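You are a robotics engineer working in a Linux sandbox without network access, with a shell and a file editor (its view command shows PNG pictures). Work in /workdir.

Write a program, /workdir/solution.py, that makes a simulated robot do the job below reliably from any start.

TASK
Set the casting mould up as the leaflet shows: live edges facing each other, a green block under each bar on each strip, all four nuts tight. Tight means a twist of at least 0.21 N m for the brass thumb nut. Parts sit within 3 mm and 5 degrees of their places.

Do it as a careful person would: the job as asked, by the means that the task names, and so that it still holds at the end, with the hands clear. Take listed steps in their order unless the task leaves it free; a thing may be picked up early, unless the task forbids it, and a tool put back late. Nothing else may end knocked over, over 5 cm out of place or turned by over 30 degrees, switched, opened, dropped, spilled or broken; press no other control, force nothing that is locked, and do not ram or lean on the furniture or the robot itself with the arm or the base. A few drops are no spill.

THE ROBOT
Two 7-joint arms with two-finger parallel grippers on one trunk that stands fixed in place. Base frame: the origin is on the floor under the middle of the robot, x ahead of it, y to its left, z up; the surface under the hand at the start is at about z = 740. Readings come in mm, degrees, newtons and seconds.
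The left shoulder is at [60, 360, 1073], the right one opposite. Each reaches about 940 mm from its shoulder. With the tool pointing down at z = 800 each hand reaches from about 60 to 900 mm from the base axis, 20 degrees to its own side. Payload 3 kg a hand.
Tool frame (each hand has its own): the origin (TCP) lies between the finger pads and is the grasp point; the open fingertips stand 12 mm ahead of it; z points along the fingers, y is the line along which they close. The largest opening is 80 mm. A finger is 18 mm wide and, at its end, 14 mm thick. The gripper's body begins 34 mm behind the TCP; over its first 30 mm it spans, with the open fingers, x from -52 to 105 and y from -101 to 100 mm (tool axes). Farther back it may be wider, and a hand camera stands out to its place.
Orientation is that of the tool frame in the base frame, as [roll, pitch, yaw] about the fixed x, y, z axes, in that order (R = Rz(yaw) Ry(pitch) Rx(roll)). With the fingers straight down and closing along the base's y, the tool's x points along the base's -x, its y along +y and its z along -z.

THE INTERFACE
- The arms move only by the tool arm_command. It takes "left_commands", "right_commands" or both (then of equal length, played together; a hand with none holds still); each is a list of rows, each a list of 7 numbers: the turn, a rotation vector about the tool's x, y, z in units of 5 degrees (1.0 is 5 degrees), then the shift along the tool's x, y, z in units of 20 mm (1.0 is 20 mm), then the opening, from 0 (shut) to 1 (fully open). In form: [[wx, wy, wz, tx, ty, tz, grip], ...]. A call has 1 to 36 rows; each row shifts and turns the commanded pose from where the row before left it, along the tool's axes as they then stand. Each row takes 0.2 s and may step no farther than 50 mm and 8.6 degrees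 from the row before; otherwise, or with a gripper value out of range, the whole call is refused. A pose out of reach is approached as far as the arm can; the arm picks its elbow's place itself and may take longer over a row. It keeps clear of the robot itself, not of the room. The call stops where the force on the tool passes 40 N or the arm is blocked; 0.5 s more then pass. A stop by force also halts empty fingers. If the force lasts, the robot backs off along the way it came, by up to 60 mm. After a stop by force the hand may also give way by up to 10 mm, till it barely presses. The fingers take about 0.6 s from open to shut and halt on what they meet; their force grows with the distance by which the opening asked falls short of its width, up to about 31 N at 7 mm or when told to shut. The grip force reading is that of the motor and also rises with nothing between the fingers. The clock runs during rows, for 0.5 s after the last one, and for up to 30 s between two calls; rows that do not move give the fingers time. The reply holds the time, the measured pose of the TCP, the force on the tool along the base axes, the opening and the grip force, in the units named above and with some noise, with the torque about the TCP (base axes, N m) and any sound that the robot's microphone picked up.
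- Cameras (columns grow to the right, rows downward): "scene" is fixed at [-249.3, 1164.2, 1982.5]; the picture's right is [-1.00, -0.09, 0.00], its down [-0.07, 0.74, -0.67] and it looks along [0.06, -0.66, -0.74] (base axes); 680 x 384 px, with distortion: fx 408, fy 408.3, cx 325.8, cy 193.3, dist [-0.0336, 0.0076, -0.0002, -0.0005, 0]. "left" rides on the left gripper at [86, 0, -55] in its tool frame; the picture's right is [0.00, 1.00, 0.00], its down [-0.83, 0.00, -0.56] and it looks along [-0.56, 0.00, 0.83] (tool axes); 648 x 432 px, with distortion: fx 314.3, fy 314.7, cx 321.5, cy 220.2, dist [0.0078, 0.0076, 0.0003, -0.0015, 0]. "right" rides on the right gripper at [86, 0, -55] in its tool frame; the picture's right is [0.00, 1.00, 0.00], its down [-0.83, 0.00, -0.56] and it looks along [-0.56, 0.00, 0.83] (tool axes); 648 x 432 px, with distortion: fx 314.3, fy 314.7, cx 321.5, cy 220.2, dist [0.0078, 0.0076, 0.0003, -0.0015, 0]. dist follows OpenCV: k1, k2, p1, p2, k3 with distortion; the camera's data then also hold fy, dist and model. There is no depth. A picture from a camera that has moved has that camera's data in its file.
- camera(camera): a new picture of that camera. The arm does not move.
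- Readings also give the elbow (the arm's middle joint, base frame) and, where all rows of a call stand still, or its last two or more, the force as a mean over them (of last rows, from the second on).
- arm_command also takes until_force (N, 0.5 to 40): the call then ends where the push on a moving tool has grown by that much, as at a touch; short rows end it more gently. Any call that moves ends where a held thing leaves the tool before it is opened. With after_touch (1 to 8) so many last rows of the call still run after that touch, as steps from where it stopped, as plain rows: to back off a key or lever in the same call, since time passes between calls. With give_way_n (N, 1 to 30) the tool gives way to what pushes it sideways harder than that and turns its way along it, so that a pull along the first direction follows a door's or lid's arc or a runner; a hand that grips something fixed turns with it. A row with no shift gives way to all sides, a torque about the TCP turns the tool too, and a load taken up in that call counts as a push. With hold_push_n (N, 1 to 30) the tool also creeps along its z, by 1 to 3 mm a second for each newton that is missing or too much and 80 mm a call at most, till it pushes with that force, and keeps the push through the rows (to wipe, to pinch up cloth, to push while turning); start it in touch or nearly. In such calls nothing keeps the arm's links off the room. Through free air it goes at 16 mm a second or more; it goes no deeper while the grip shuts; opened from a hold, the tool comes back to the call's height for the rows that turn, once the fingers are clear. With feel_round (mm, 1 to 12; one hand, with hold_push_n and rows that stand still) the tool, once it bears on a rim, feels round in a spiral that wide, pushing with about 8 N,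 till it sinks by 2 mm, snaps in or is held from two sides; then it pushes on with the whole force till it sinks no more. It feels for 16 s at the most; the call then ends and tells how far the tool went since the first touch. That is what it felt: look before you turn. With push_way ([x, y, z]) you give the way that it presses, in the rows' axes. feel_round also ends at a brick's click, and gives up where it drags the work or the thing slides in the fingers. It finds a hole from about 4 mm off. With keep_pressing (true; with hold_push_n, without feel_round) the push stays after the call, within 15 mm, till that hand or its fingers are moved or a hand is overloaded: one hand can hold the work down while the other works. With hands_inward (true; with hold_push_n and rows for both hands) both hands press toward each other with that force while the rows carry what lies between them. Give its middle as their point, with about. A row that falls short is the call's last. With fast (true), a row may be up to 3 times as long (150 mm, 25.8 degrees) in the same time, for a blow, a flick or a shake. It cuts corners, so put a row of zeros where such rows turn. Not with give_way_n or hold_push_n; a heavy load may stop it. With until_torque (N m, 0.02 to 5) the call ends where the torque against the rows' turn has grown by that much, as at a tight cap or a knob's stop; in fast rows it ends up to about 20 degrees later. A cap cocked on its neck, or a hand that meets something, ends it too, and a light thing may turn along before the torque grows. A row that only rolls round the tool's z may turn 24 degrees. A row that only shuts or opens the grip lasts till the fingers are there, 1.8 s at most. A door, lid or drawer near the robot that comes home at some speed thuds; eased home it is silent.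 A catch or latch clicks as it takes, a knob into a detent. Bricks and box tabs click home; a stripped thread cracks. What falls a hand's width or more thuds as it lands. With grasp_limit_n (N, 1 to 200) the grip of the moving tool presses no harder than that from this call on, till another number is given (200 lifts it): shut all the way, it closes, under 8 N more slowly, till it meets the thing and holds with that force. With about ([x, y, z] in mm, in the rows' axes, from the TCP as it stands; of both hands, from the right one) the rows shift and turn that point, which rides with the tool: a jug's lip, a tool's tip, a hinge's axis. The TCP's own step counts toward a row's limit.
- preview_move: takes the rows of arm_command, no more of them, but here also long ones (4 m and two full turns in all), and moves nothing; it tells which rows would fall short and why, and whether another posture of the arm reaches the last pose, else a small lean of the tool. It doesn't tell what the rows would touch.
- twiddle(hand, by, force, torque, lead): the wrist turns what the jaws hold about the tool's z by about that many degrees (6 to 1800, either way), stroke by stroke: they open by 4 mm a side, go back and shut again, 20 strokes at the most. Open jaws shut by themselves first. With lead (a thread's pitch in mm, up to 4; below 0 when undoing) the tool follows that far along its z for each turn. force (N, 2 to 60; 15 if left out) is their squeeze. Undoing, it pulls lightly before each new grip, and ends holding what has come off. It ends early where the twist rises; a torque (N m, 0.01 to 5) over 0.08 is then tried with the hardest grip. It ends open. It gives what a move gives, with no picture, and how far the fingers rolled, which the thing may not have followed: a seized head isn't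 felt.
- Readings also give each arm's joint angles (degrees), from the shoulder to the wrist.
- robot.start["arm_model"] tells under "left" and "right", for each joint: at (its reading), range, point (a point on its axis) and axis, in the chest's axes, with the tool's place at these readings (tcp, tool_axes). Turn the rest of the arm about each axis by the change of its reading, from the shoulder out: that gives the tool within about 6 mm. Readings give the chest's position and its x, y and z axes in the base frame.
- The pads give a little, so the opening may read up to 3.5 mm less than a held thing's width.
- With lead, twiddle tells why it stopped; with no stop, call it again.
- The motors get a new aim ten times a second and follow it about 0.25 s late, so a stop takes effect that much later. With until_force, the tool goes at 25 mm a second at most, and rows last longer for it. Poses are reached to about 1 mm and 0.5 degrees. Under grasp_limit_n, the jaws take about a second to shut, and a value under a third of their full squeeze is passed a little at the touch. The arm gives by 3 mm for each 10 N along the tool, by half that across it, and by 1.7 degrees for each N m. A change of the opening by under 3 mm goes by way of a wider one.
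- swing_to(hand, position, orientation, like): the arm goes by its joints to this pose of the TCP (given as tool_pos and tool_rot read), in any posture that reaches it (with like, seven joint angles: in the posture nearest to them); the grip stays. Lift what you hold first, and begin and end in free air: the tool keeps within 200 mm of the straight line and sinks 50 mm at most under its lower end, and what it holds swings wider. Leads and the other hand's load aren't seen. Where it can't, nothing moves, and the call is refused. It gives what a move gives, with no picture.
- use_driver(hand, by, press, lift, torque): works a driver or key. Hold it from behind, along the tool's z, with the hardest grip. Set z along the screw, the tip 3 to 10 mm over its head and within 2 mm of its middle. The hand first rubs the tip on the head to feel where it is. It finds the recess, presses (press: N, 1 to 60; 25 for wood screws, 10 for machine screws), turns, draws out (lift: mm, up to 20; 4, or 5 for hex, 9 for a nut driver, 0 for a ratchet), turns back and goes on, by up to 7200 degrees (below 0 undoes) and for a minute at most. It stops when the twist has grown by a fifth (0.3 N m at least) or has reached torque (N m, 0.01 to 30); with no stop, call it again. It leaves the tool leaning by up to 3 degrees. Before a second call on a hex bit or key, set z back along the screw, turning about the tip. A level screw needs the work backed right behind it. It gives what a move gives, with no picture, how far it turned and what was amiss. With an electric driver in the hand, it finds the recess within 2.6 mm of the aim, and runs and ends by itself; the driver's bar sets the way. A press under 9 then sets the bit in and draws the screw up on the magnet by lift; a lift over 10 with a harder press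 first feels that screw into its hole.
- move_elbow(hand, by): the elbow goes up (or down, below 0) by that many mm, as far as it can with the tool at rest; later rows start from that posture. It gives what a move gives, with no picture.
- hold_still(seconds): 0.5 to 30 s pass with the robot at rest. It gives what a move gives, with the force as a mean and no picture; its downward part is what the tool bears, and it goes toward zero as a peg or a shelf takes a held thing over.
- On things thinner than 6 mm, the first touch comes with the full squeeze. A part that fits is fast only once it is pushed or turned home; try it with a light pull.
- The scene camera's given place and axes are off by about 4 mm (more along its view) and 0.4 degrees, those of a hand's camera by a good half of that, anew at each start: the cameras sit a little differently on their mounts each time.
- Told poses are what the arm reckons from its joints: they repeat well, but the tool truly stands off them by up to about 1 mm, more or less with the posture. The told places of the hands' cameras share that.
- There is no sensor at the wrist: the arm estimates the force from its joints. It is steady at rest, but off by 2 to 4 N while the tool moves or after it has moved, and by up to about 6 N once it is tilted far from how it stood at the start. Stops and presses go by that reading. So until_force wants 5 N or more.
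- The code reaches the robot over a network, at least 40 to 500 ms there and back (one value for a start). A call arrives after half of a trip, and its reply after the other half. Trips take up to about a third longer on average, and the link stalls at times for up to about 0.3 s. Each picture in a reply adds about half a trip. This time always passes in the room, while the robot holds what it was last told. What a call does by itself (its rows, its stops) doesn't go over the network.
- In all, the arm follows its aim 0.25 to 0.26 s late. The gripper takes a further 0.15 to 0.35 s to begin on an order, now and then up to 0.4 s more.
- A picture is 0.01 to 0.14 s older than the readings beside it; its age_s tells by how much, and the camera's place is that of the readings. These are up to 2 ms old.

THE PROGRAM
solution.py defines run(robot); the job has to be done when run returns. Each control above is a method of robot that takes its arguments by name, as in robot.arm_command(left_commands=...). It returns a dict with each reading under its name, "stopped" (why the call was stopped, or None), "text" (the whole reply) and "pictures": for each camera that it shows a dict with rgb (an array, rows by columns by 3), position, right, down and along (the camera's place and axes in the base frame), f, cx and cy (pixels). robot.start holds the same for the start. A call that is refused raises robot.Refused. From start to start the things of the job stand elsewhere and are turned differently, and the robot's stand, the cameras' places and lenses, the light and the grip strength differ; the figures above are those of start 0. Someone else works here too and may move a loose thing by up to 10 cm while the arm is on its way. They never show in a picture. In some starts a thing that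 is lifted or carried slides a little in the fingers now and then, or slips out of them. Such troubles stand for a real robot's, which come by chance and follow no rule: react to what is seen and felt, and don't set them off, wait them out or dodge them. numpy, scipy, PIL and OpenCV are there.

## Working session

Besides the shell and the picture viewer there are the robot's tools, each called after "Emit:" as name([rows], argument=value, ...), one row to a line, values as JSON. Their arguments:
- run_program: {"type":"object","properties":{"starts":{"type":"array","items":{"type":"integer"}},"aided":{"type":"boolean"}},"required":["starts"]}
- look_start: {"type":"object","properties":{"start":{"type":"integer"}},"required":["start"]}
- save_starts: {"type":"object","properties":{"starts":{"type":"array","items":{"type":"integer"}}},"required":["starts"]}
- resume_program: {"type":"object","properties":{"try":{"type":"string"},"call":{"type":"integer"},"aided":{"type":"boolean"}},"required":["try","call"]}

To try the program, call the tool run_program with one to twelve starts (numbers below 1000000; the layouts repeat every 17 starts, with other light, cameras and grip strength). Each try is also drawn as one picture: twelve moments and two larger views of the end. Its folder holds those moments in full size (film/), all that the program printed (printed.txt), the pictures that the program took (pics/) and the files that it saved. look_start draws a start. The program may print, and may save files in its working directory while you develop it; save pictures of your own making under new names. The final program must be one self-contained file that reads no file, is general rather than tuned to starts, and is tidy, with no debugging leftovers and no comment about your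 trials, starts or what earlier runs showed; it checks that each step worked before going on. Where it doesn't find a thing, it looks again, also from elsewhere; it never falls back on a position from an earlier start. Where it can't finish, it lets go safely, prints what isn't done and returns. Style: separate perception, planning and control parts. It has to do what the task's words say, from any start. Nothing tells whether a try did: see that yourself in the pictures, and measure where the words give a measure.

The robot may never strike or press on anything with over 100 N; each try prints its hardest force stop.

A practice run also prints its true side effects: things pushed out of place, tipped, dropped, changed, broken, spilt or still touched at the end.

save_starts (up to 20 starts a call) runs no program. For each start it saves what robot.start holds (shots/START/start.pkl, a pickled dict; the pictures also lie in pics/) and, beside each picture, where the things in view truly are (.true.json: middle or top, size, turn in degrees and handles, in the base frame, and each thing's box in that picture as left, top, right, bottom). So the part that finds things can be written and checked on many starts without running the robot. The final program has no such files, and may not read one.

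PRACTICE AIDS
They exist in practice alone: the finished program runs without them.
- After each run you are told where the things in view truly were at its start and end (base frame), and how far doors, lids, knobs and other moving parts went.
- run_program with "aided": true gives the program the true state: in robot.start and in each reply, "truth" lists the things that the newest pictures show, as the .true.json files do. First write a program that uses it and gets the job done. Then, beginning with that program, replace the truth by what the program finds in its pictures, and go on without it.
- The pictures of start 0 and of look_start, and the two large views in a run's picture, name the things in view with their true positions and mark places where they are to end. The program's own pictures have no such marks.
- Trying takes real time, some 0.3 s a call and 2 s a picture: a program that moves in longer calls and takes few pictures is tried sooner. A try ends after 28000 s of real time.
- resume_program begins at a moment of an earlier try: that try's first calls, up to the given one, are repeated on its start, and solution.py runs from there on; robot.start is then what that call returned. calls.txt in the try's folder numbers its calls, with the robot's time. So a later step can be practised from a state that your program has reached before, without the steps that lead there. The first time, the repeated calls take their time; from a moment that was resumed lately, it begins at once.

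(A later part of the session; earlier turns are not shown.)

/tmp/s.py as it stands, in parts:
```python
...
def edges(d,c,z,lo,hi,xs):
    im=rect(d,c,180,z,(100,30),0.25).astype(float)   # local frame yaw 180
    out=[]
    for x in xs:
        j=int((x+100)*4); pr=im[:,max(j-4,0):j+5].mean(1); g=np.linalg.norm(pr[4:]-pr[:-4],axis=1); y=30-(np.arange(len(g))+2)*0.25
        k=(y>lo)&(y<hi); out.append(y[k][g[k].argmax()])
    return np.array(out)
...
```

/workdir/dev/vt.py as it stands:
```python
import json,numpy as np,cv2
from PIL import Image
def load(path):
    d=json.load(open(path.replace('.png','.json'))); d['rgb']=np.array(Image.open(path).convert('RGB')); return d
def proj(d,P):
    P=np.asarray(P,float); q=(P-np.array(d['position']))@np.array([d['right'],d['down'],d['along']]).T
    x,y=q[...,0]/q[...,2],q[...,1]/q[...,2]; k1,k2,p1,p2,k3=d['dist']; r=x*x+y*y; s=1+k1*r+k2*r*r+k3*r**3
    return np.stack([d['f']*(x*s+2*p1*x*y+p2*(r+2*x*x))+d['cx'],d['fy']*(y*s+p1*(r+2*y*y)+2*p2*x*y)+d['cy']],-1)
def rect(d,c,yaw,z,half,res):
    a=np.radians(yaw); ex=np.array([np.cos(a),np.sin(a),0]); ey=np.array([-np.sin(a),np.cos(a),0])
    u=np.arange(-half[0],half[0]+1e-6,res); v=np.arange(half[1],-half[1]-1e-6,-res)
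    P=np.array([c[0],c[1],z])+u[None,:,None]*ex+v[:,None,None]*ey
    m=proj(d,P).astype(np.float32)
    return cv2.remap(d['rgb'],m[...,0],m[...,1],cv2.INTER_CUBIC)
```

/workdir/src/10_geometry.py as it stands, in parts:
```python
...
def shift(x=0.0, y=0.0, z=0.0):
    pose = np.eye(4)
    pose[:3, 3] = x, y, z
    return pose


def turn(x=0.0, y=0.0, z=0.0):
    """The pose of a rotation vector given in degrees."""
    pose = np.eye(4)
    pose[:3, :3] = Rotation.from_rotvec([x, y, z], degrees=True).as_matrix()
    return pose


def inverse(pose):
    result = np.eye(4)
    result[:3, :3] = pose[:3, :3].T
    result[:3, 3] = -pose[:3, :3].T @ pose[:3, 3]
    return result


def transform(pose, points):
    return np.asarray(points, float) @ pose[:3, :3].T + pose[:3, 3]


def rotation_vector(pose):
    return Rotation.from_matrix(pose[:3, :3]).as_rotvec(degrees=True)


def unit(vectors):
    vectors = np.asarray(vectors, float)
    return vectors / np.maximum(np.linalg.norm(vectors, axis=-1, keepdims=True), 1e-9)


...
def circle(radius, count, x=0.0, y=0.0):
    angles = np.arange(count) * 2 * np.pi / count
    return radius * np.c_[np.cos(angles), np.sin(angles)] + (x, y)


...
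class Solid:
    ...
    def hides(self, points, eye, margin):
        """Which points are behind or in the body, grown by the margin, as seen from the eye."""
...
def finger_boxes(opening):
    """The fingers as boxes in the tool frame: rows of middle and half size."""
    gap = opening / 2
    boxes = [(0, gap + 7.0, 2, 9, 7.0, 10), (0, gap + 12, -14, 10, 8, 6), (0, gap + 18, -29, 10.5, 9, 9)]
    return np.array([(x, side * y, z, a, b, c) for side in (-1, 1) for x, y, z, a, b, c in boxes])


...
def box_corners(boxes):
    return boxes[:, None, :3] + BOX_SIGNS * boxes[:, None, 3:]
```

```bash
cd /workdir; cat > src/20_vision.py <<'E'

# ======================================================================================
# Perception, 1: pictures, colours and the fitting of a known shape to its edges
# ======================================================================================

def ramp(values, low, high):
    return np.clip((values - low) / (high - low), 0.0, 1.0)


def colour_map(rgb, kind):
    """For each pixel, how much it looks like the material of a kind of part (0 to 1)."""
    smooth = cv2.GaussianBlur(rgb, (0, 0), 0.7)
    red, green, blue = np.log(smooth + 6.0).transpose(2, 0, 1)
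    warm, yellow = red - green, green - blue
    if kind == "base":
        return ramp(-np.hypot(warm, yellow), -0.30, -0.18) * ramp(smooth[..., 1], 50, 110)
    if kind == "bar":
        return ramp(-(red - blue), -0.28, -0.12) * ramp(warm, -0.33, -0.22) * ramp(red - blue, -0.55, -0.4)
    if kind.endswith("wall"):
        return ramp(blue - red, 0.50, 0.72) * ramp(-yellow, 0.18, 0.32)
    if kind == "block":
        return ramp(-warm, 0.50, 0.68) * ramp(yellow, 0.20, 0.36)
    if kind == "red strip":
        return ramp(warm, 0.45, 0.65) * ramp(smooth[..., 0], 35, 60)
    if kind == "yellow strip":
        return ramp(yellow, 0.48, 0.68) * ramp(-warm, -0.55, -0.42) * ramp(smooth[..., 0], 45, 75)
    if kind == "nut":
        return ramp(yellow, 0.50, 0.75) * ramp(-warm, -0.55, -0.42)
    return ramp(red - blue, 0.22, 0.36) * ramp(warm, 0.0, 0.08) * ramp(-warm, -0.45, -0.35)


@dataclass
class Mount:
    """How a hand's camera truly sits, relative to where it is told to be."""
    correction: np.ndarray = field(default_factory=lambda: np.eye(4))
    calibrated: bool = False


class View:
    """A picture of a hand camera with the tool's pose and opening at that moment."""

    def __init__(self, picture, tool, opening, mount):
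        self.pixels = np.asarray(picture["rgb"], np.uint8)
        self.height, self.width = self.pixels.shape[:2]
        self.focal = np.array([picture["f"], picture.get("fy", picture["f"])], float)
        self.centre = np.array([picture["cx"], picture["cy"]], float)
        self.distortion = np.asarray(picture.get("dist", np.zeros(5)), float)
        self.told = shift(*picture["position"])
        axes = np.array([picture["right"], picture["down"], picture["along"]], float).T
        self.told[:3, :3] = Rotation.from_matrix(axes).as_matrix()
        self.tool, self.opening, self.mount = tool, opening, mount
        self.rgb = self.pixels.astype(np.float32)
        self._colours, self._clear = {}, {}

    @property
    def pose(self):
        return self.told @ self.mount.correction

    @property
    def eye(self):
        return self.pose[:3, 3]

    def colour(self, kind):
        if kind not in self._colours:
            self._colours[kind] = colour_map(self.rgb, kind).astype(np.float32)
        return self._colours[kind]

    def project(self, points):
        """Pixels and depths of points given in the base frame."""
        local = transform(inverse(self.pose), points)
        depth = np.maximum(local[..., 2], 1.0)
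        x, y = np.clip(local[..., 0] / depth, -4, 4), np.clip(local[..., 1] / depth, -4, 4)
        k1, k2, p1, p2, k3 = self.distortion
        r2 = x * x + y * y
        capped = np.minimum(r2, 2.0)
        scale = 1 + capped * (k1 + capped * (k2 + capped * k3))
        bent = np.stack([x * scale + 2 * p1 * x * y + p2 * (r2 + 2 * x * x),
                         y * scale + 2 * p2 * x * y + p1 * (r2 + 2 * y * y)], axis=-1)
        return bent * self.focal + self.centre, depth

    def paint(self, bodies):
        """The mask of convex bodies, each given by its corners in the base frame."""
        mask = np.zeros((self.height, self.width), np.uint8)
        for corners in bodies:
            pixels, depth = self.project(corners)
            if (depth > 5.0).sum() >= 3:
                hull = cv2.convexHull(np.round(pixels[depth > 5.0] * 8).astype(np.int32))
                cv2.fillConvexPoly(mask, hull, 1, shift=3)
        return mask

    @property
    def clear(self):
        """The mask of pixels that show neither the fingers nor the picture's border."""
        calibrated = self.mount.calibrated
        if calibrated not in self._clear:
            fingers = self.paint(transform(self.tool, box_corners(finger_boxes(self.opening))))
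            grow = 9 if calibrated else 35
            clear = 1 - cv2.dilate(fingers, cv2.getStructuringElement(cv2.MORPH_ELLIPSE, (grow, grow)))
            clear[:4], clear[-3:], clear[:, :3], clear[:, -3:] = 0, 0, 0, 0
            self._clear[calibrated] = clear.astype(np.float32)
        return self._clear[calibrated]

    @staticmethod
    def sample(image, pixels, method=cv2.INTER_LINEAR):
        grid = np.asarray(pixels, np.float32).reshape(len(pixels), -1, 2)
        values = cv2.remap(image, grid, None, method, borderMode=cv2.BORDER_CONSTANT)
        return values.reshape(pixels.shape[:-1] + image.shape[2:])

    def shows(self, points):
        return self.sample(self.clear, self.project(points)[0]) > 0.99


def hidden_by(things, points, eye, margin):
    """Which points lie behind or right beside the things, given as (kind, pose) pairs."""
    hidden = np.zeros(len(points), bool)
    if not len(points):
        return hidden
    middle = points.mean(axis=0)
    spread = np.linalg.norm(points - middle, axis=1).max()
    for kind, pose in things:
        along = np.clip((pose[:3, 3] - middle) @ (eye - middle) / np.sum((eye - middle) ** 2), 0, 1)
        if np.linalg.norm(pose[:3, 3] - middle - along * (eye - middle)) < spread + SHAPES[kind].size[0]:
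            back = inverse(pose)
            for solid in SHAPES[kind].solids:
                hidden |= solid.hides(transform(back, points), transform(back, eye), margin)
    return hidden


def visible_edges(kind, pose, view, others):
    """The edge samples that a view should show: points and tangents in the part's frame,
    the way out of the part, and which of them lie on its outline."""
    shape = SHAPES[kind]
    core, tangent, normal_a, normal_b = (shape.edges[:, i:i + 3] for i in (0, 3, 6, 9))
    radius, recess = shape.edges[:, 12:13], shape.edges[:, 13] > 0
    eye = transform(inverse(pose), view.eye)
    sight = unit(eye - core)
    facing_a, facing_b = (normal_a * sight).sum(axis=1), (normal_b * sight).sum(axis=1)
    outline = (facing_a * facing_b < 0) & ~recess
    crease = (facing_a > 0.15) & ((facing_b > 0.15) | recess)
    upright_edge = np.abs(tangent[:, 2]) > 0.9
    crease &= ~upright_edge | ((normal_a * normal_b).sum(axis=1) < 0.5)
    middle = unit(normal_a + normal_b)
    across = unit(np.cross(tangent, sight))
    across *= np.where((across * middle).sum(axis=1, keepdims=True) < 0, -1, 1)
    points = core + radius * np.where(outline[:, None], across, middle)
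    keep = (outline | crease) & (np.abs((tangent * sight).sum(axis=1)) < 0.96)
    for solid in shape.self_hiding:
        keep &= ~solid.hides(points, eye, 0.0)
    world = transform(pose, points)
    keep &= view.shows(world)
    keep[keep] = ~hidden_by(others, world[keep], view.eye, 2.5 if kind == "base" else 0.8)
    return points[keep], tangent[keep], across[keep], outline[keep]


@dataclass
class Matches:
    """Edge samples of a part with the places where a picture shows those edges."""
    view: View
    points: np.ndarray
    pixels: np.ndarray
    normals: np.ndarray
    weights: np.ndarray
    outline: np.ndarray

    def residuals(self, pose):
        return ((self.view.project(transform(pose, self.points))[0] - self.pixels) * self.normals).sum(axis=1)


def match_edges(kind, pose, view, others, reach):
    """Search across each visible edge, up to `reach` mm, for the step in the picture."""
    points, tangents, outward, outline = visible_edges(kind, pose, view, others)
    if len(points) < 3:
        return None
    pixels, depth = view.project(transform(pose, points))
    along = unit(view.project(transform(pose, points + 0.2 * tangents))[0] - pixels)
    normals = np.c_[along[:, 1], -along[:, 0]]
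    out = view.project(transform(pose, points + 0.2 * outward))[0] - pixels
    normals *= np.where((normals * out).sum(axis=1) < 0, -1, 1)[:, None]
    span = np.maximum(reach * view.focal[0] / depth, 2.0)
    spacing = np.maximum(span / 12, 0.4)
    offsets = spacing[:, None] * np.arange(-19, 20)
    line = pixels[:, None] + offsets[..., None] * normals[:, None]
    profile = sum(view.sample(view.rgb, line + side * along[:, None], cv2.INTER_CUBIC) for side in (-1, 0, 1)) / 3
    before, after = profile[:, 3:-7], profile[:, 7:-3]
    step = np.linalg.norm(after - before, axis=2)
    contrast = step / (np.linalg.norm(after + before, axis=2) / 2 + 40.0)
    colour = view.sample(view.colour(kind), line)
    inside, outside = np.maximum(colour[:, :-10], colour[:, 2:-8]), colour[:, 10:]
    if kind == "base":
        evidence = np.where((before - after).sum(axis=2) > 0, 1.0, 0.0) * (0.2 + inside)
    elif kind == "bar":
        evidence = 0.3 + 0.7 * np.maximum(inside, outside)
    elif kind.endswith("strip"):
        evidence = 0.05 + np.where(outline[:, None], inside * (1 - 0.6 * outside), np.maximum(inside, outside))
    else:
        evidence = np.where(outline[:, None], 0.03 + inside * (1 - 0.8 * outside), 0.5 * np.maximum(inside, outside))
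    offsets = offsets[:, 5:-5]
    usable = np.zeros(step.shape, bool)
    usable[:, 1:-1] = (step[:, 1:-1] >= step[:, :-2]) & (step[:, 1:-1] > step[:, 2:])
    usable &= (np.abs(offsets) <= span[:, None]) & (view.sample(view.clear, line[:, 5:-5]) > 0.99)
    strength = usable * np.tanh(contrast / 0.2) * evidence
    best = np.clip((strength * np.exp(-0.7 * (offsets / span[:, None]) ** 2)).argmax(axis=1), 1, step.shape[1] - 2)
    rows = np.arange(len(best))
    left, peak, right = (step[rows, best + i] for i in (-1, 0, 1))
    fine = np.clip(0.5 * (left - right) / np.minimum(left - 2 * peak + right, -1e-6), -1, 1)
    found = pixels + (offsets[rows, best] + fine * spacing)[:, None] * normals
    return Matches(view, points, found, normals, ramp(strength[rows, best], 0.05, 0.35), outline)


def nudged(pose, step):
    """The pose after a shift (mm) and a turn (degrees) along its own axes."""
    return pose @ shift(*step[:3]) @ turn(*step[3:])


def pose_error(reference, pose):
    relative = inverse(reference) @ pose
    return np.r_[relative[:3, 3], rotation_vector(relative)]


def pose_jacobian(match, pose):
    """How the residuals of the matches change with a nudge of the part's pose."""
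    view = match.view
    relative = inverse(view.pose) @ pose
    local = transform(relative, match.points)
    gradient = match.normals * view.focal / local[:, 2:]
    gradient = np.c_[gradient, -(gradient * local[:, :2]).sum(axis=1) / local[:, 2]]
    own = gradient @ relative[:3, :3]
    part = np.c_[own, np.radians(np.cross(match.points, own))]
    camera = -np.c_[gradient, np.radians(np.cross(local, gradient))]
    return part, camera


@dataclass
class Fit:
    """A part's pose as the pictures show it, and how well they bear it out."""
    pose: np.ndarray
    support: float = 0.0
    count: int = 0
    spread: np.ndarray = field(default_factory=lambda: np.full(6, 99.0))
    score: float = 0.0


def fit_shape(kind, guess, views, freedom, reach=4.0, others=(), mount=None):
    """Refine a pose on the edges in the views. `freedom` is how far it may be off along and about
    its own axes. With a mount, that camera's seat on its hand is refined as well."""
    pose = guess.copy()
    prior = 1.0 / np.r_[freedom, (3.0, 3.0, 3.0, 0.3, 0.3, 0.3) if mount else ()] ** 2
    size = len(prior)
    reaches = [reach] + [reach * 0.6 ** i for i in range(8) if reach * 0.6 ** i > 1.0] + [0.8]
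    for reach in reaches:
        matches = [m for m in (match_edges(kind, pose, view, others, reach) for view in views) if m]
        if not matches:
            return Fit(guess)
        for _ in range(3):
            offset = np.r_[pose_error(guess, pose), pose_error(np.eye(4), mount.correction) if mount else ()]
            normal, slope = np.diag(prior), prior * offset
            for match in matches:
                residuals = match.residuals(pose)
                scale = max(0.35, 0.25 * reach * match.view.focal[0] / np.linalg.norm(match.view.eye - pose[:3, 3]))
                weights = match.weights / (1 + (residuals / scale) ** 2) / max(scale, 0.7) ** 2
                jacobian = np.hstack(pose_jacobian(match, pose))[:, :size]
                normal = normal + jacobian.T @ (jacobian * weights[:, None])
                slope = slope + jacobian.T @ (weights * residuals)
            step = -np.linalg.solve(normal, slope)
            pose = nudged(pose, step[:6])
            if mount:
                mount.correction = nudged(mount.correction, step[6:])
    hits = np.concatenate([(np.abs(m.residuals(pose)) < 1.2) & (m.weights > 0.15) for m in matches])
    votes = np.concatenate([np.where(m.outline | (kind == "base"), 1.0, 0.4) for m in matches])
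    support = float(hits @ votes / (votes.sum() + 2.0))
    return Fit(pose, support, int(hits.sum()), np.sqrt(np.diag(np.linalg.inv(normal)))[:6])


def colour_agreement(kind, pose, views, others=()):
    """The share of the part's picture that has its colour, and of a band around it that has too."""
    shape = SHAPES[kind]
    sums = np.zeros(4)
    for view in views:
        body = view.paint([transform(pose, solid.corners) for solid in shape.solids])
        if not body.any():
            continue
        x, y, width, height = cv2.boundingRect(body)
        window = np.s_[max(y - 12, 0):y + height + 12, max(x - 12, 0):x + width + 12]
        covered = view.paint([transform(p, solid.corners) for k, p in others for solid in SHAPES[k].solids[k == "base":]])
        valid = view.clear[window] * (1 - cv2.dilate(covered[window], np.ones((3, 3), np.uint8)))
        face = view.paint([transform(pose, corners) for corners in shape.coloured])[window]
        inner = cv2.erode(face, np.ones((3, 3), np.uint8)) * valid
        band = int(np.clip(2.5 * view.focal[0] / np.linalg.norm(view.eye - pose[:3, 3]), 3, 8))
        grown = [cv2.dilate(body[window], np.ones((2 * n + 1, 2 * n + 1), np.uint8)) for n in (1, band + 1)]
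        ring = (grown[1] - grown[0]) * valid
        colour = view.colour(kind)[window]
        sums += (colour * inner).sum(), inner.sum(), (colour * ring).sum(), ring.sum()
    return sums[0] / (sums[1] + 10.0), sums[2] / (sums[3] + 10.0)

E
cat > dev/build.sh <<'E'
#!/bin/bash
cd /workdir; cat src/[0-9]*.py > dev/built.py; cat dev/built.py "$@" > solution.py; python3 -m py_compile solution.py
E
chmod +x dev/build.sh
cat > dev/data.py <<'E'
import sys,glob,json,os; sys.path.insert(0,'/workdir/dev')
os.environ['OMP_NUM_THREADS']='1'; os.environ['OPENBLAS_NUM_THREADS']='1'
from built import *
from vt import load
from PIL import Image
np.set_printoptions(precision=2,suppress=True,linewidth=160)
KN={'brass thumb nut':'nut','hold-down bar':'bar','long mould wall':'long wall','short mould wall':'short wall','mould base':'base','pressure block':'block','red live-edge strip':'red strip','yellow live-edge strip':'yellow strip'}
NOM=shift(85.7,0,-54.2); NOM[:3,:3]=np.array([[0,1,0],[-0.8265,0,-0.5629],[-0.5629,0,0.8265]]).T
SURV={int(d.split('start')[1]):d for d in glob.glob('/workdir/runs/00[89]_start*')}
def getview(f,mounts,opening=80):
    p=load(f); h=f.split('_')[-1][:-4]; v=View(p,None,opening,mounts[h]); v.tool=v.told@inverse(NOM); v.hand=h; v.file=f; return v
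def survey(s):
    d=SURV[s]; mounts={'left':Mount(),'right':Mount()}
    vs=[getview(f,mounts) for f in sorted(glob.glob(d+'/pics/*.png')) if 'scene' not in f and '/000' not in f]
    T=[]
    for t in json.load(open(d+'/truth.json')):
        if t['name'] in KN:
            P=shift(*t['centre'])@turn(z=t['yaw']); k=KN[t['name']]
            if k=='base': P[2,3]=758
            T.append((k,P,t['tilt']))
    return vs,mounts,T
def overlay(v,things,scale=2,crop=None,clear=False):
    im=v.pixels.copy()
    if clear: im[v.clear<0.5]=im[v.clear<0.5]//2+np.array([100,0,0],np.uint8)
    im=cv2.resize(im,None,fx=scale,fy=scale,interpolation=cv2.INTER_CUBIC)
    for k,P in things:
        pts=visible_edges(k,P,v,[])[0]
        if len(pts):
            for u in v.project(transform(P,pts))[0]: cv2.circle(im,(int((u[0]+.5)*scale),int((u[1]+.5)*scale)),1,(255,0,255),-1)
    if crop is not None:
        u=v.project(crop[0])[0]*scale; h=int(crop[1]*scale); im=cv2.getRectSubPix(im,(2*h,2*h),(float(u[0]),float(u[1])))
    return im
def sheet(ims,cols,out='/tmp/m0.png'):
    h=max(i.shape[0] for i in ims); w=max(i.shape[1] for i in ims); W=np.zeros((h*((len(ims)+cols-1)//cols),w*cols,3),np.uint8)
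    for n,i in enumerate(ims): W[n//cols*h:n//cols*h+i.shape[0],n%cols*w:n%cols*w+i.shape[1]]=i
    Image.fromarray(W).save(out)
E
dev/build.sh; cat > /tmp/t1.py <<'E'
import sys; sys.path.insert(0,'/workdir/dev')
from data import *
import pickle,time
cal={}; px={}
for s in sorted(SURV):
    vs,mounts,T=survey(s); B=[P for k,P,_ in T if k=='base'][0]; t0=time.time(); o=''
    for h in mounts:
        f=fit_shape('base',B,[v for v in vs if v.hand==h],(5,5,.6,.05,.05,3),8,mount=mounts[h]); mounts[h].calibrated=True
        o+=' %s sup %.2f d%s m%s'%(h[0],f.support,pose_error(B,f.pose)[[0,1,2,5]],pose_error(np.eye(4),mounts[h].correction))
    print(s,o,'%.1fs'%(time.time()-t0)); cal[s]={h:m.correction for h,m in mounts.items()}
    for v in vs:
        sm=cv2.GaussianBlur(v.rgb,(0,0),0.7)
        for k,P,tl in T:
            if tl: continue
            m=cv2.erode(v.paint([transform(P,c) for c in SHAPES[k].coloured]),np.ones((5,5),np.uint8))*v.clear*(1-v.paint([transform(p,x.corners) for kk,p,_ in T if p is not P for x in SHAPES[kk].solids[kk=='base':]]))
            q=sm[m>0]; px.setdefault(k,[]).append(q[np.random.permutation(len(q))[:300]])
        px.setdefault('all',[]).append(sm.reshape(-1,3)[::97])
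    if s==15: sheet([overlay(vs[9],[(k,P) for k,P,_ in T],1,clear=True)],1,'/tmp/m1.png')
pickle.dump(cal,open('/workdir/dev/cal.pkl','wb'))
W=np.full((600,700,3),255,np.uint8)
col={'all':(170,170,170),'base':(0,0,0),'bar':(200,0,200),'long wall':(0,0,255),'short wall':(0,120,255),'block':(0,170,0),'red strip':(255,0,0),'yellow strip':(230,200,0),'nut':(130,70,0)}
for k in col:
    q=np.log(np.vstack(px[k])+6); a,b=q[:,0]-q[:,1],q[:,1]-q[:,2]
    print(k,'warm',np.percentile(a,[2,10,50,90,98]),'yellow',np.percentile(b,[2,10,50,90,98]),'G',np.exp(np.percentile(q[:,1],[2,50,98])).round())
    i=np.random.permutation(len(a))[:(200000 if k=='all' else 9000)]
    W[np.clip(400-b[i]*200,0,599).astype(int),np.clip(350+a[i]*200,0,699).astype(int)]=col[k]
for x in np.arange(-1.5,1.6,.5): W[:,int(350+x*200)]=W[:,int(350+x*200)]//2; W[int(np.clip(400-x*200,0,599))]//=2
sheet([W,np.array(Image.open('/tmp/m1.png'))],2)
E
python3 /tmp/t1.py
```

```text
1  l sup 0.99 d[ 1.23 -0.28  0.63  0.06] m[-1.33  3.36 -2.78  0.2   0.34 -0.04] r sup 1.00 d[ 0.04 -0.23 -0.68 -0.09] m[-0.56 -2.91  1.47  0.17  0.25  0.03] 0.6s
2  l sup 0.98 d[ 0.55  0.09  0.32 -0.42] m[-1.11 -1.38  1.91  0.06  0.02  0.02] r sup 0.99 d[ 0.07  0.12  0.05 -0.42] m[-0.22 -0.19  2.24 -0.09  0.11 -0.35] 0.4s
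3  l sup 0.95 d[-1.66 -0.01 -0.15 -0.01] m[-0.49  0.07  0.05 -0.07 -0.15  0.39] r sup 1.00 d[-0.35  0.08 -0.66  0.15] m[-1.44 -1.52 -0.76  0.06  0.16  0.26] 0.4s
4  l sup 0.91 d[-0.28 -0.29  0.23 -0.23] m[ 3.16 -2.11  3.62  0.05  0.03  0.1 ] r sup 0.93 d[-1.3   0.61 -0.05 -0.2 ] m[ 1.03  3.27  0.3  -0.    0.1   0.09] 0.4s
5  l sup 1.00 d[ 0.11 -0.96  0.22  0.46] m[-1.91  4.32  2.28 -0.06  0.11  0.03] r sup 0.99 d[-0.6  -0.41 -0.14  0.45] m[ 1.83  0.76 -0.64 -0.2   0.35  0.06] 0.4s
6  l sup 1.00 d[-0.94 -0.18  0.32  0.19] m[ 1.01  2.78 -0.22  0.11 -0.14  0.13] r sup 1.00 d[0.72 0.18 0.27 0.23] m[-1.09 -0.19 -3.73 -0.05 -0.08 -0.09] 0.4s
7  l sup 0.93 d[0.54 0.21 0.37 0.02] m[ 2.48 -2.1   2.26 -0.07 -0.31 -0.45] r sup 0.98 d[ 0.32  0.18 -0.68  0.17] m[-2.06  0.14  2.62  0.13 -0.06 -0.01] 0.4s
8  l sup 0.99 d[ 0.79 -0.55  0.38 -0.28] m[ 1.28  0.59 -0.4   0.25 -0.04 -0.35] r sup 1.00 d[ 0.32  0.31  0.08 -0.24] m[ 0.84  0.68  2.88 -0.18  0.03 -0.09] 0.4s
9  l sup 0.98 d[0.56 0.21 0.98 0.3 ] m[ 2.19  0.59 -2.24  0.04  0.1  -0.06] r sup 0.99 d[-1.14 -0.23  0.21  0.39] m[-0.51  1.06  0.91  0.05 -0.09 -0.39] 0.4s
10  l sup 0.98 d[-0.98 -0.48  0.06 -0.26] m[ 3.21 -0.68  0.79  0.16 -0.11  0.07] r sup 0.85 d[-0.36 -0.77 -0.72 -0.27] m[ 0.43 -0.84  0.63  0.03  0.15  0.12] 0.4s
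11  l sup 0.99 d[ 0.01 -0.46  0.65 -0.17] m[ 0.08  1.08 -0.49  0.11  0.05  0.24] r sup 0.97 d[-0.14  0.8   0.46 -0.16] m[-1.58  2.94  0.38  0.21  0.16 -0.1 ] 0.6s
12  l sup 0.99 d[-0.39 -0.45  0.33 -0.22] m[-1.82 -1.37 -1.28  0.26 -0.    0.03] r sup 0.99 d[-0.01  0.74 -0.11 -0.27] m[-2.45  4.85 -6.84  0.12  0.16  0.04] 0.4s
13  l sup 0.99 d[-0.9  -0.49 -0.61  0.27] m[ 0.12  2.74 -6.55  0.05 -0.23 -0.2 ] r sup 1.00 d[-0.46  0.17 -0.13  0.29] m[ 0.44  1.74 -6.47  0.03 -0.2   0.03] 0.4s
14  l sup 0.98 d[ 0.1   1.51 -0.01 -0.49] m[ 0.88 -2.21 -4.05  0.31 -0.42 -0.41] r sup 0.97 d[-0.37  0.24  0.98 -0.43] m[-2.08  0.3  -1.75  0.02 -0.11 -0.01] 0.4s
15  l sup 0.96 d[-0.08 -0.67  0.35  0.32] m[ 1.97 -0.84 -4.94 -0.16 -0.05  0.01] r sup 0.99 d[ 0.93 -0.6   0.64  0.33] m[ 0.56 -0.96  2.47  0.14  0.07 -0.07] 0.5s
16  l sup 0.99 d[ 0.72 -0.57  0.8  -0.04] m[ 1.04  1.83  0.51 -0.03 -0.01  0.25] r sup 1.00 d[-1.14 -1.04  0.53  0.13] m[ 1.18  3.32  4.05 -0.08  0.05  0.04] 0.7s
all warm [-0.41 -0.34 -0.03  0.15  0.58] yellow [-0.37 -0.04  0.03  0.24  0.37] G [ 30. 131. 244.]
base warm [-0.06 -0.04 -0.    0.02  0.04] yellow [-0.02 -0.01  0.03  0.06  0.09] G [106. 208. 261.]
bar warm [-0.08 -0.06 -0.01  0.02  0.03] yellow [-0.07 -0.06 -0.01  0.02  0.05] G [ 93. 175. 261.]
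long wall warm [-0.53 -0.46 -0.32 -0.13  0.05] yellow [-0.46 -0.42 -0.35 -0.23  0.01] G [ 37.  68. 159.]
short wall warm [-0.6  -0.5  -0.34 -0.15 -0.01] yellow [-0.47 -0.43 -0.36 -0.23 -0.1 ] G [ 43.  72. 157.]
block warm [-0.91 -0.8  -0.62 -0.47 -0.34] yellow [0.3  0.35 0.45 0.56 0.63] G [ 42. 113. 180.]
red strip warm [0.54 0.6  0.7  0.8  0.85] yellow [0.07 0.12 0.21 0.3  0.35] G [46. 71. 98.]
yellow strip warm [0.19 0.21 0.27 0.32 0.35] yellow [0.51 0.57 0.67 0.76 0.8 ] G [100. 145. 195.]
nut warm [-0.02  0.03  0.22  0.31  0.44] yellow [0.1  0.53 0.95 1.18 1.46] G [ 25.  89. 260.]
```

View /tmp/m0.png

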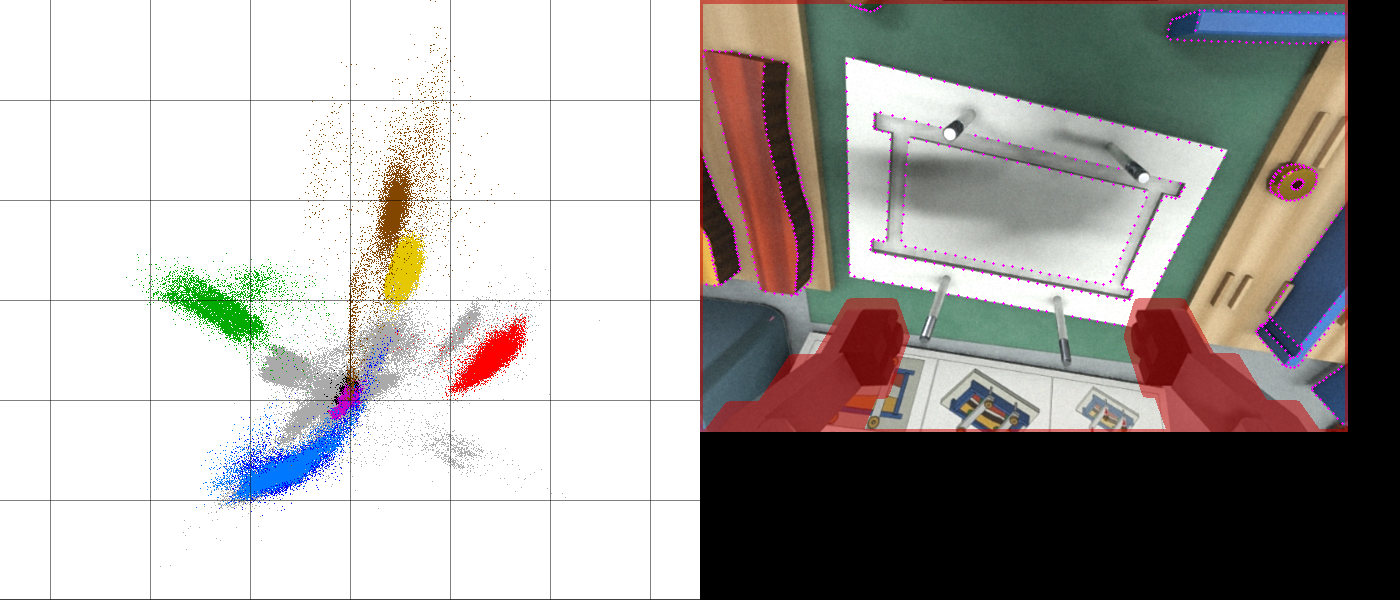

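```bash
cd /workdir; ls; cat src/00_head.py src/10_geometry.py
```

```text
__pycache__
dev
pics
runs
shots
solution.py
src
start0
"""Set up the casting mould: strips, long walls, short walls, blocks, bars, nuts.

The file has five parts: geometry, perception, planning, control and the job itself.
Lengths are in mm and angles in degrees; a pose is a 4 x 4 matrix in the robot's base frame.
"""
import itertools
import math
from dataclasses import dataclass, field

import cv2
import numpy as np
from scipy.spatial import ConvexHull
from scipy.spatial.transform import Rotation


# ======================================================================================
# Geometry: poses, and the shapes of the parts and of the gripper
# ======================================================================================

UP = np.array([0.0, 0.0, 1.0])
TABLE_Z = 740.0
BOARD_HEIGHT = 9.0
PLATE = 18.0
GROOVE_DEPTH = 6.0
STUD_X, STUD_Y, STUD_TOP = 55.0, 77.0, 76.0
STUDS = [(sx * STUD_X, sy * STUD_Y) for sx in (-1, 1) for sy in (-1, 1)]


def shift(x=0.0, y=0.0, z=0.0):
    pose = np.eye(4)
    pose[:3, 3] = x, y, z
    return pose


def turn(x=0.0, y=0.0, z=0.0):
    """The pose of a rotation vector given in degrees."""
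    pose = np.eye(4)
    pose[:3, :3] = Rotation.from_rotvec([x, y, z], degrees=True).as_matrix()
    return pose


def inverse(pose):
    result = np.eye(4)
    result[:3, :3] = pose[:3, :3].T
    result[:3, 3] = -pose[:3, :3].T @ pose[:3, 3]
    return result


def transform(pose, points):
    return np.asarray(points, float) @ pose[:3, :3].T + pose[:3, 3]


def rotation_vector(pose):
    return Rotation.from_matrix(pose[:3, :3]).as_rotvec(degrees=True)


def unit(vectors):
    vectors = np.asarray(vectors, float)
    return vectors / np.maximum(np.linalg.norm(vectors, axis=-1, keepdims=True), 1e-9)


def heading(pose):
    """The direction of a pose's x axis, seen from above."""
    return math.degrees(math.atan2(pose[1, 0], pose[0, 0]))


def tilt(pose):
    return math.degrees(math.acos(np.clip(pose[2, 2], -1.0, 1.0)))


def wrap(angle, period=360.0):
    return (angle + period / 2) % period - period / 2


def distance(a, b):
    return float(np.linalg.norm(a[:3, 3] - b[:3, 3]))


def upright(pose):
    """The pose with its z axis turned straight up by the shortest way."""
    axis = np.cross(pose[:3, 2], UP)
    if np.linalg.norm(axis) < 1e-6:
        axis = pose[:3, 1]
    result = turn(*(unit(axis) * tilt(pose))) @ pose
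    result[:3, 3] = pose[:3, 3]
    return result


def rectangle(half_x, half_y, x=0.0, y=0.0):
    return np.array([(-1, -1), (1, -1), (1, 1), (-1, 1)]) * (half_x, half_y) + (x, y)


def circle(radius, count, x=0.0, y=0.0):
    angles = np.arange(count) * 2 * np.pi / count
    return radius * np.c_[np.cos(angles), np.sin(angles)] + (x, y)


def extrude(outline, low, high):
    return np.vstack([np.c_[outline, np.full(len(outline), z)] for z in (low, high)])


class Solid:
    """A convex body, kept as its corners and its bounding planes."""

    def __init__(self, corners):
        self.corners = np.asarray(corners, float)
        self.planes = np.unique(ConvexHull(self.corners).equations.round(6), axis=0)

    def depth_outside(self, points):
        return (points @ self.planes[:, :3].T + self.planes[:, 3]).max(axis=-1)

    def hides(self, points, eye, margin):
        """Which points are behind or in the body, grown by the margin, as seen from the eye."""
        start = points @ self.planes[:, :3].T + self.planes[:, 3] - margin
        slope = (eye - points) @ self.planes[:, :3].T
        slope = np.where(np.abs(slope) < 1e-9, 1e-9, slope)
        crossing = -start / slope
        enters = np.where(slope < 0, crossing, 0.0).max(axis=1)
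        leaves = np.where(slope > 0, crossing, 1.0).min(axis=1)
        return np.maximum(enters, 0.0) < np.minimum(leaves, 1.0)


class Shape:
    """A part in its own frame: convex solids, and sample points along its edges.

    An edge sample holds a point, its tangent, the normals of the two faces that meet there,
    the radius by which the edge is rounded, and whether it is the rim of a recess.
    """

    def __init__(self, size, step):
        self.size = np.array(size, float)
        self.step = step
        self.solids, self.self_hiding, self.coloured = [], [], []
        self.edges = np.zeros((0, 14))

    def add_edge(self, a, b, normal_a, normal_b, radius=0.0, recess=False, step=None):
        a, b = np.asarray(a, float), np.asarray(b, float)
        count = max(1, round(np.linalg.norm(b - a) / (step or self.step)))
        inset = radius * (np.asarray(normal_a, float) + normal_b)
        points = a + (b - a) * ((np.arange(count) + 0.5) / count)[:, None] - inset
        rest = np.r_[unit(b - a), normal_a, normal_b, radius, recess]
        self.edges = np.vstack([self.edges, np.c_[points, np.tile(rest, (count, 1))]])

    def add_rim(self, outline, z, facing, radius=0.0, recess=False):
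        """The border of a level face (outline anticlockwise) that looks up (1) or down (-1)."""
        for a, b in zip(outline, np.roll(outline, -1, axis=0)):
            side = unit([b[1] - a[1], a[0] - b[0], 0.0]) * (-1 if recess else 1)
            step = min(self.step, max(np.linalg.norm(b - a) / 3, 3.5))
            self.add_edge((*a, z), (*b, z), facing * UP, side, radius, recess, step)

    def add_prism(self, outline, low, high, radius=0.0):
        self.add_rim(outline, high, 1, radius)
        self.add_rim(outline, low, -1, radius)
        for before, corner, after in zip(np.roll(outline, 1, axis=0), outline, np.roll(outline, -1, axis=0)):
            first, second = unit(corner - before), unit(after - corner)
            if first[0] * second[1] - first[1] * second[0] > 0.05:
                sharp = first @ second < 0.5
                self.add_edge((*corner, low), (*corner, high), (first[1], -first[0], 0.0),
                              (second[1], -second[0], 0.0), radius * sharp, step=min(self.step, 5.0))
        self.solids.append(Solid(extrude(outline, low, high)))


def base_shape():
    """The base plate; its origin is the middle of its top face."""
    shape = Shape((290, 190, PLATE), 9.0)
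    shape.add_rim(rectangle(145, 95), 0.0, 1)
    shape.add_rim(rectangle(99.4, 49.4), 0.0, 1)
    half = np.array([(125.6, -62.6), (125.6, -49.4), (112.6, -49.4), (112.6, 49.4), (125.6, 49.4), (125.6, 62.6)])
    shape.add_rim(np.vstack([half, -half]), 0.0, 1, recess=True)
    shape.edges[:, 13] = 1.0
    shape.solids = [Solid(extrude(rectangle(145, 95), -PLATE, 0.0))]
    shape.self_hiding = [Solid(extrude(circle(6.0, 8, x, y), 0.0, STUD_TOP)) for x, y in STUDS]
    shape.solids += [Solid(extrude(circle(4.2, 8, x, y), 0.0, STUD_TOP)) for x, y in STUDS]
    shape.coloured = [extrude(rectangle(145, 95), 0.0, 0.0)]
    return shape


def wall_shape(length, slotted):
    """A wall; the long one has two slots in its -y face."""
    shape = Shape((length, 12, 42), 7.0 if slotted else 5.0)
    outline = rectangle(length / 2, 6)
    if slotted:
        slots = [(x + dx, y) for x in (-106, 106) for dx, y in ((-6.6, -6), (-6.6, -2), (6.6, -2), (6.6, -6))]
        outline = np.vstack([outline[:1], slots, outline[1:]])
    shape.add_prism(outline, -21, 21, radius=0.6)
    shape.coloured = [shape.solids[0].corners]
    return shape


def strip_shape(live_edge):
    """A timber strip with its sawn face at +y and its live edge toward -y."""
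    shape = Shape((196, 38, 24), 7.0)
    outline = np.vstack([np.c_[np.r_[-98, np.arange(-84, 85, 12), 98], live_edge], [(98, 19), (-98, 19)]])
    shape.add_prism(outline, -12, 12)
    shape.live_edge = outline[:-2]
    shape.coloured = [extrude(rectangle(98, 14.5, y=4.5), 12, 12)]
    return shape


def bar_shape():
    shape = Shape((184, 22, 12), 6.0)
    shape.add_prism(rectangle(92, 11), -6, 6, radius=0.3)
    for x in (-STUD_Y, STUD_Y):
        for facing in (1, -1):
            shape.add_rim(circle(5.05, 12, x), 6 * facing, facing, recess=True)
    shape.coloured = [extrude(rectangle(70, 11), 6, 6)]
    return shape


def block_shape():
    shape = Shape((24, 24, 22), 4.0)
    shape.add_prism(circle(12.05, 28), -11, 11, radius=0.6)
    shape.coloured = [shape.solids[0].corners]
    return shape


def nut_shape():
    """A knurled disc with a narrow collar below it."""
    shape = Shape((29, 29, 15), 4.0)
    shape.add_prism(circle(14.1, 28), -2.5, 7.5, radius=0.6)
    shape.add_prism(circle(7.8, 16), -7.5, -2.5)
    shape.edges = shape.edges[(np.abs(shape.edges[:, 2] + 2.5) > 0.01)]
    for facing in (1, -1):
        shape.add_rim(circle(4.3, 12), 7.5 * facing, facing, recess=True)
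    shape.self_hiding = [Solid(extrude(circle(12.5, 12), -1.5, 6.0))]
    shape.coloured = [solid.corners for solid in shape.solids]
    return shape


SHAPES = {
    "base": base_shape(),
    "red strip": strip_shape([-11.1, -12.8, -14.8, -16.8, -18.3, -18.9, -18.3, -16.3, -14.0, -13.8, -12.2,
                              -11.1, -10.5, -11.0, -12.0, -14.0, -17.4]),
    "yellow strip": strip_shape([-15.9, -16.7, -17.0, -18.4, -18.8, -15.3, -13.2, -12.2, -11.0, -10.0, -9.9,
                                 -11.2, -13.2, -13.5, -14.7, -16.6, -18.7]),
    "long wall": wall_shape(250, slotted=True),
    "short wall": wall_shape(106, slotted=False),
    "block": block_shape(),
    "bar": bar_shape(),
    "nut": nut_shape(),
}
ROUND = ("block", "nut")


def lowest(kind, pose):
    return min(transform(pose, solid.corners)[:, 2].min() for solid in SHAPES[kind].solids)


def finger_boxes(opening):
    """The fingers as boxes in the tool frame: rows of middle and half size."""
    gap = opening / 2
    boxes = [(0, gap + 7.0, 2, 9, 7.0, 10), (0, gap + 12, -14, 10, 8, 6), (0, gap + 18, -29, 10.5, 9, 9)]
    return np.array([(x, side * y, z, a, b, c) for side in (-1, 1) for x, y, z, a, b, c in boxes])


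HAND_BOXES = np.array([(0, 0, -46, 22, 102, 11), (0, 0, -80, 32, 102, 25), (-41, 0, -67, 12, 18, 20),
                       (91, 0, -68, 18, 14, 17), (55, 0, -88, 25, 8, 12), (0, 0, -170, 55, 55, 65)], float)
BOX_SIGNS = np.array(list(itertools.product((-1, 1), repeat=3)))


def box_corners(boxes):
    return boxes[:, None, :3] + BOX_SIGNS * boxes[:, None, 3:]
```

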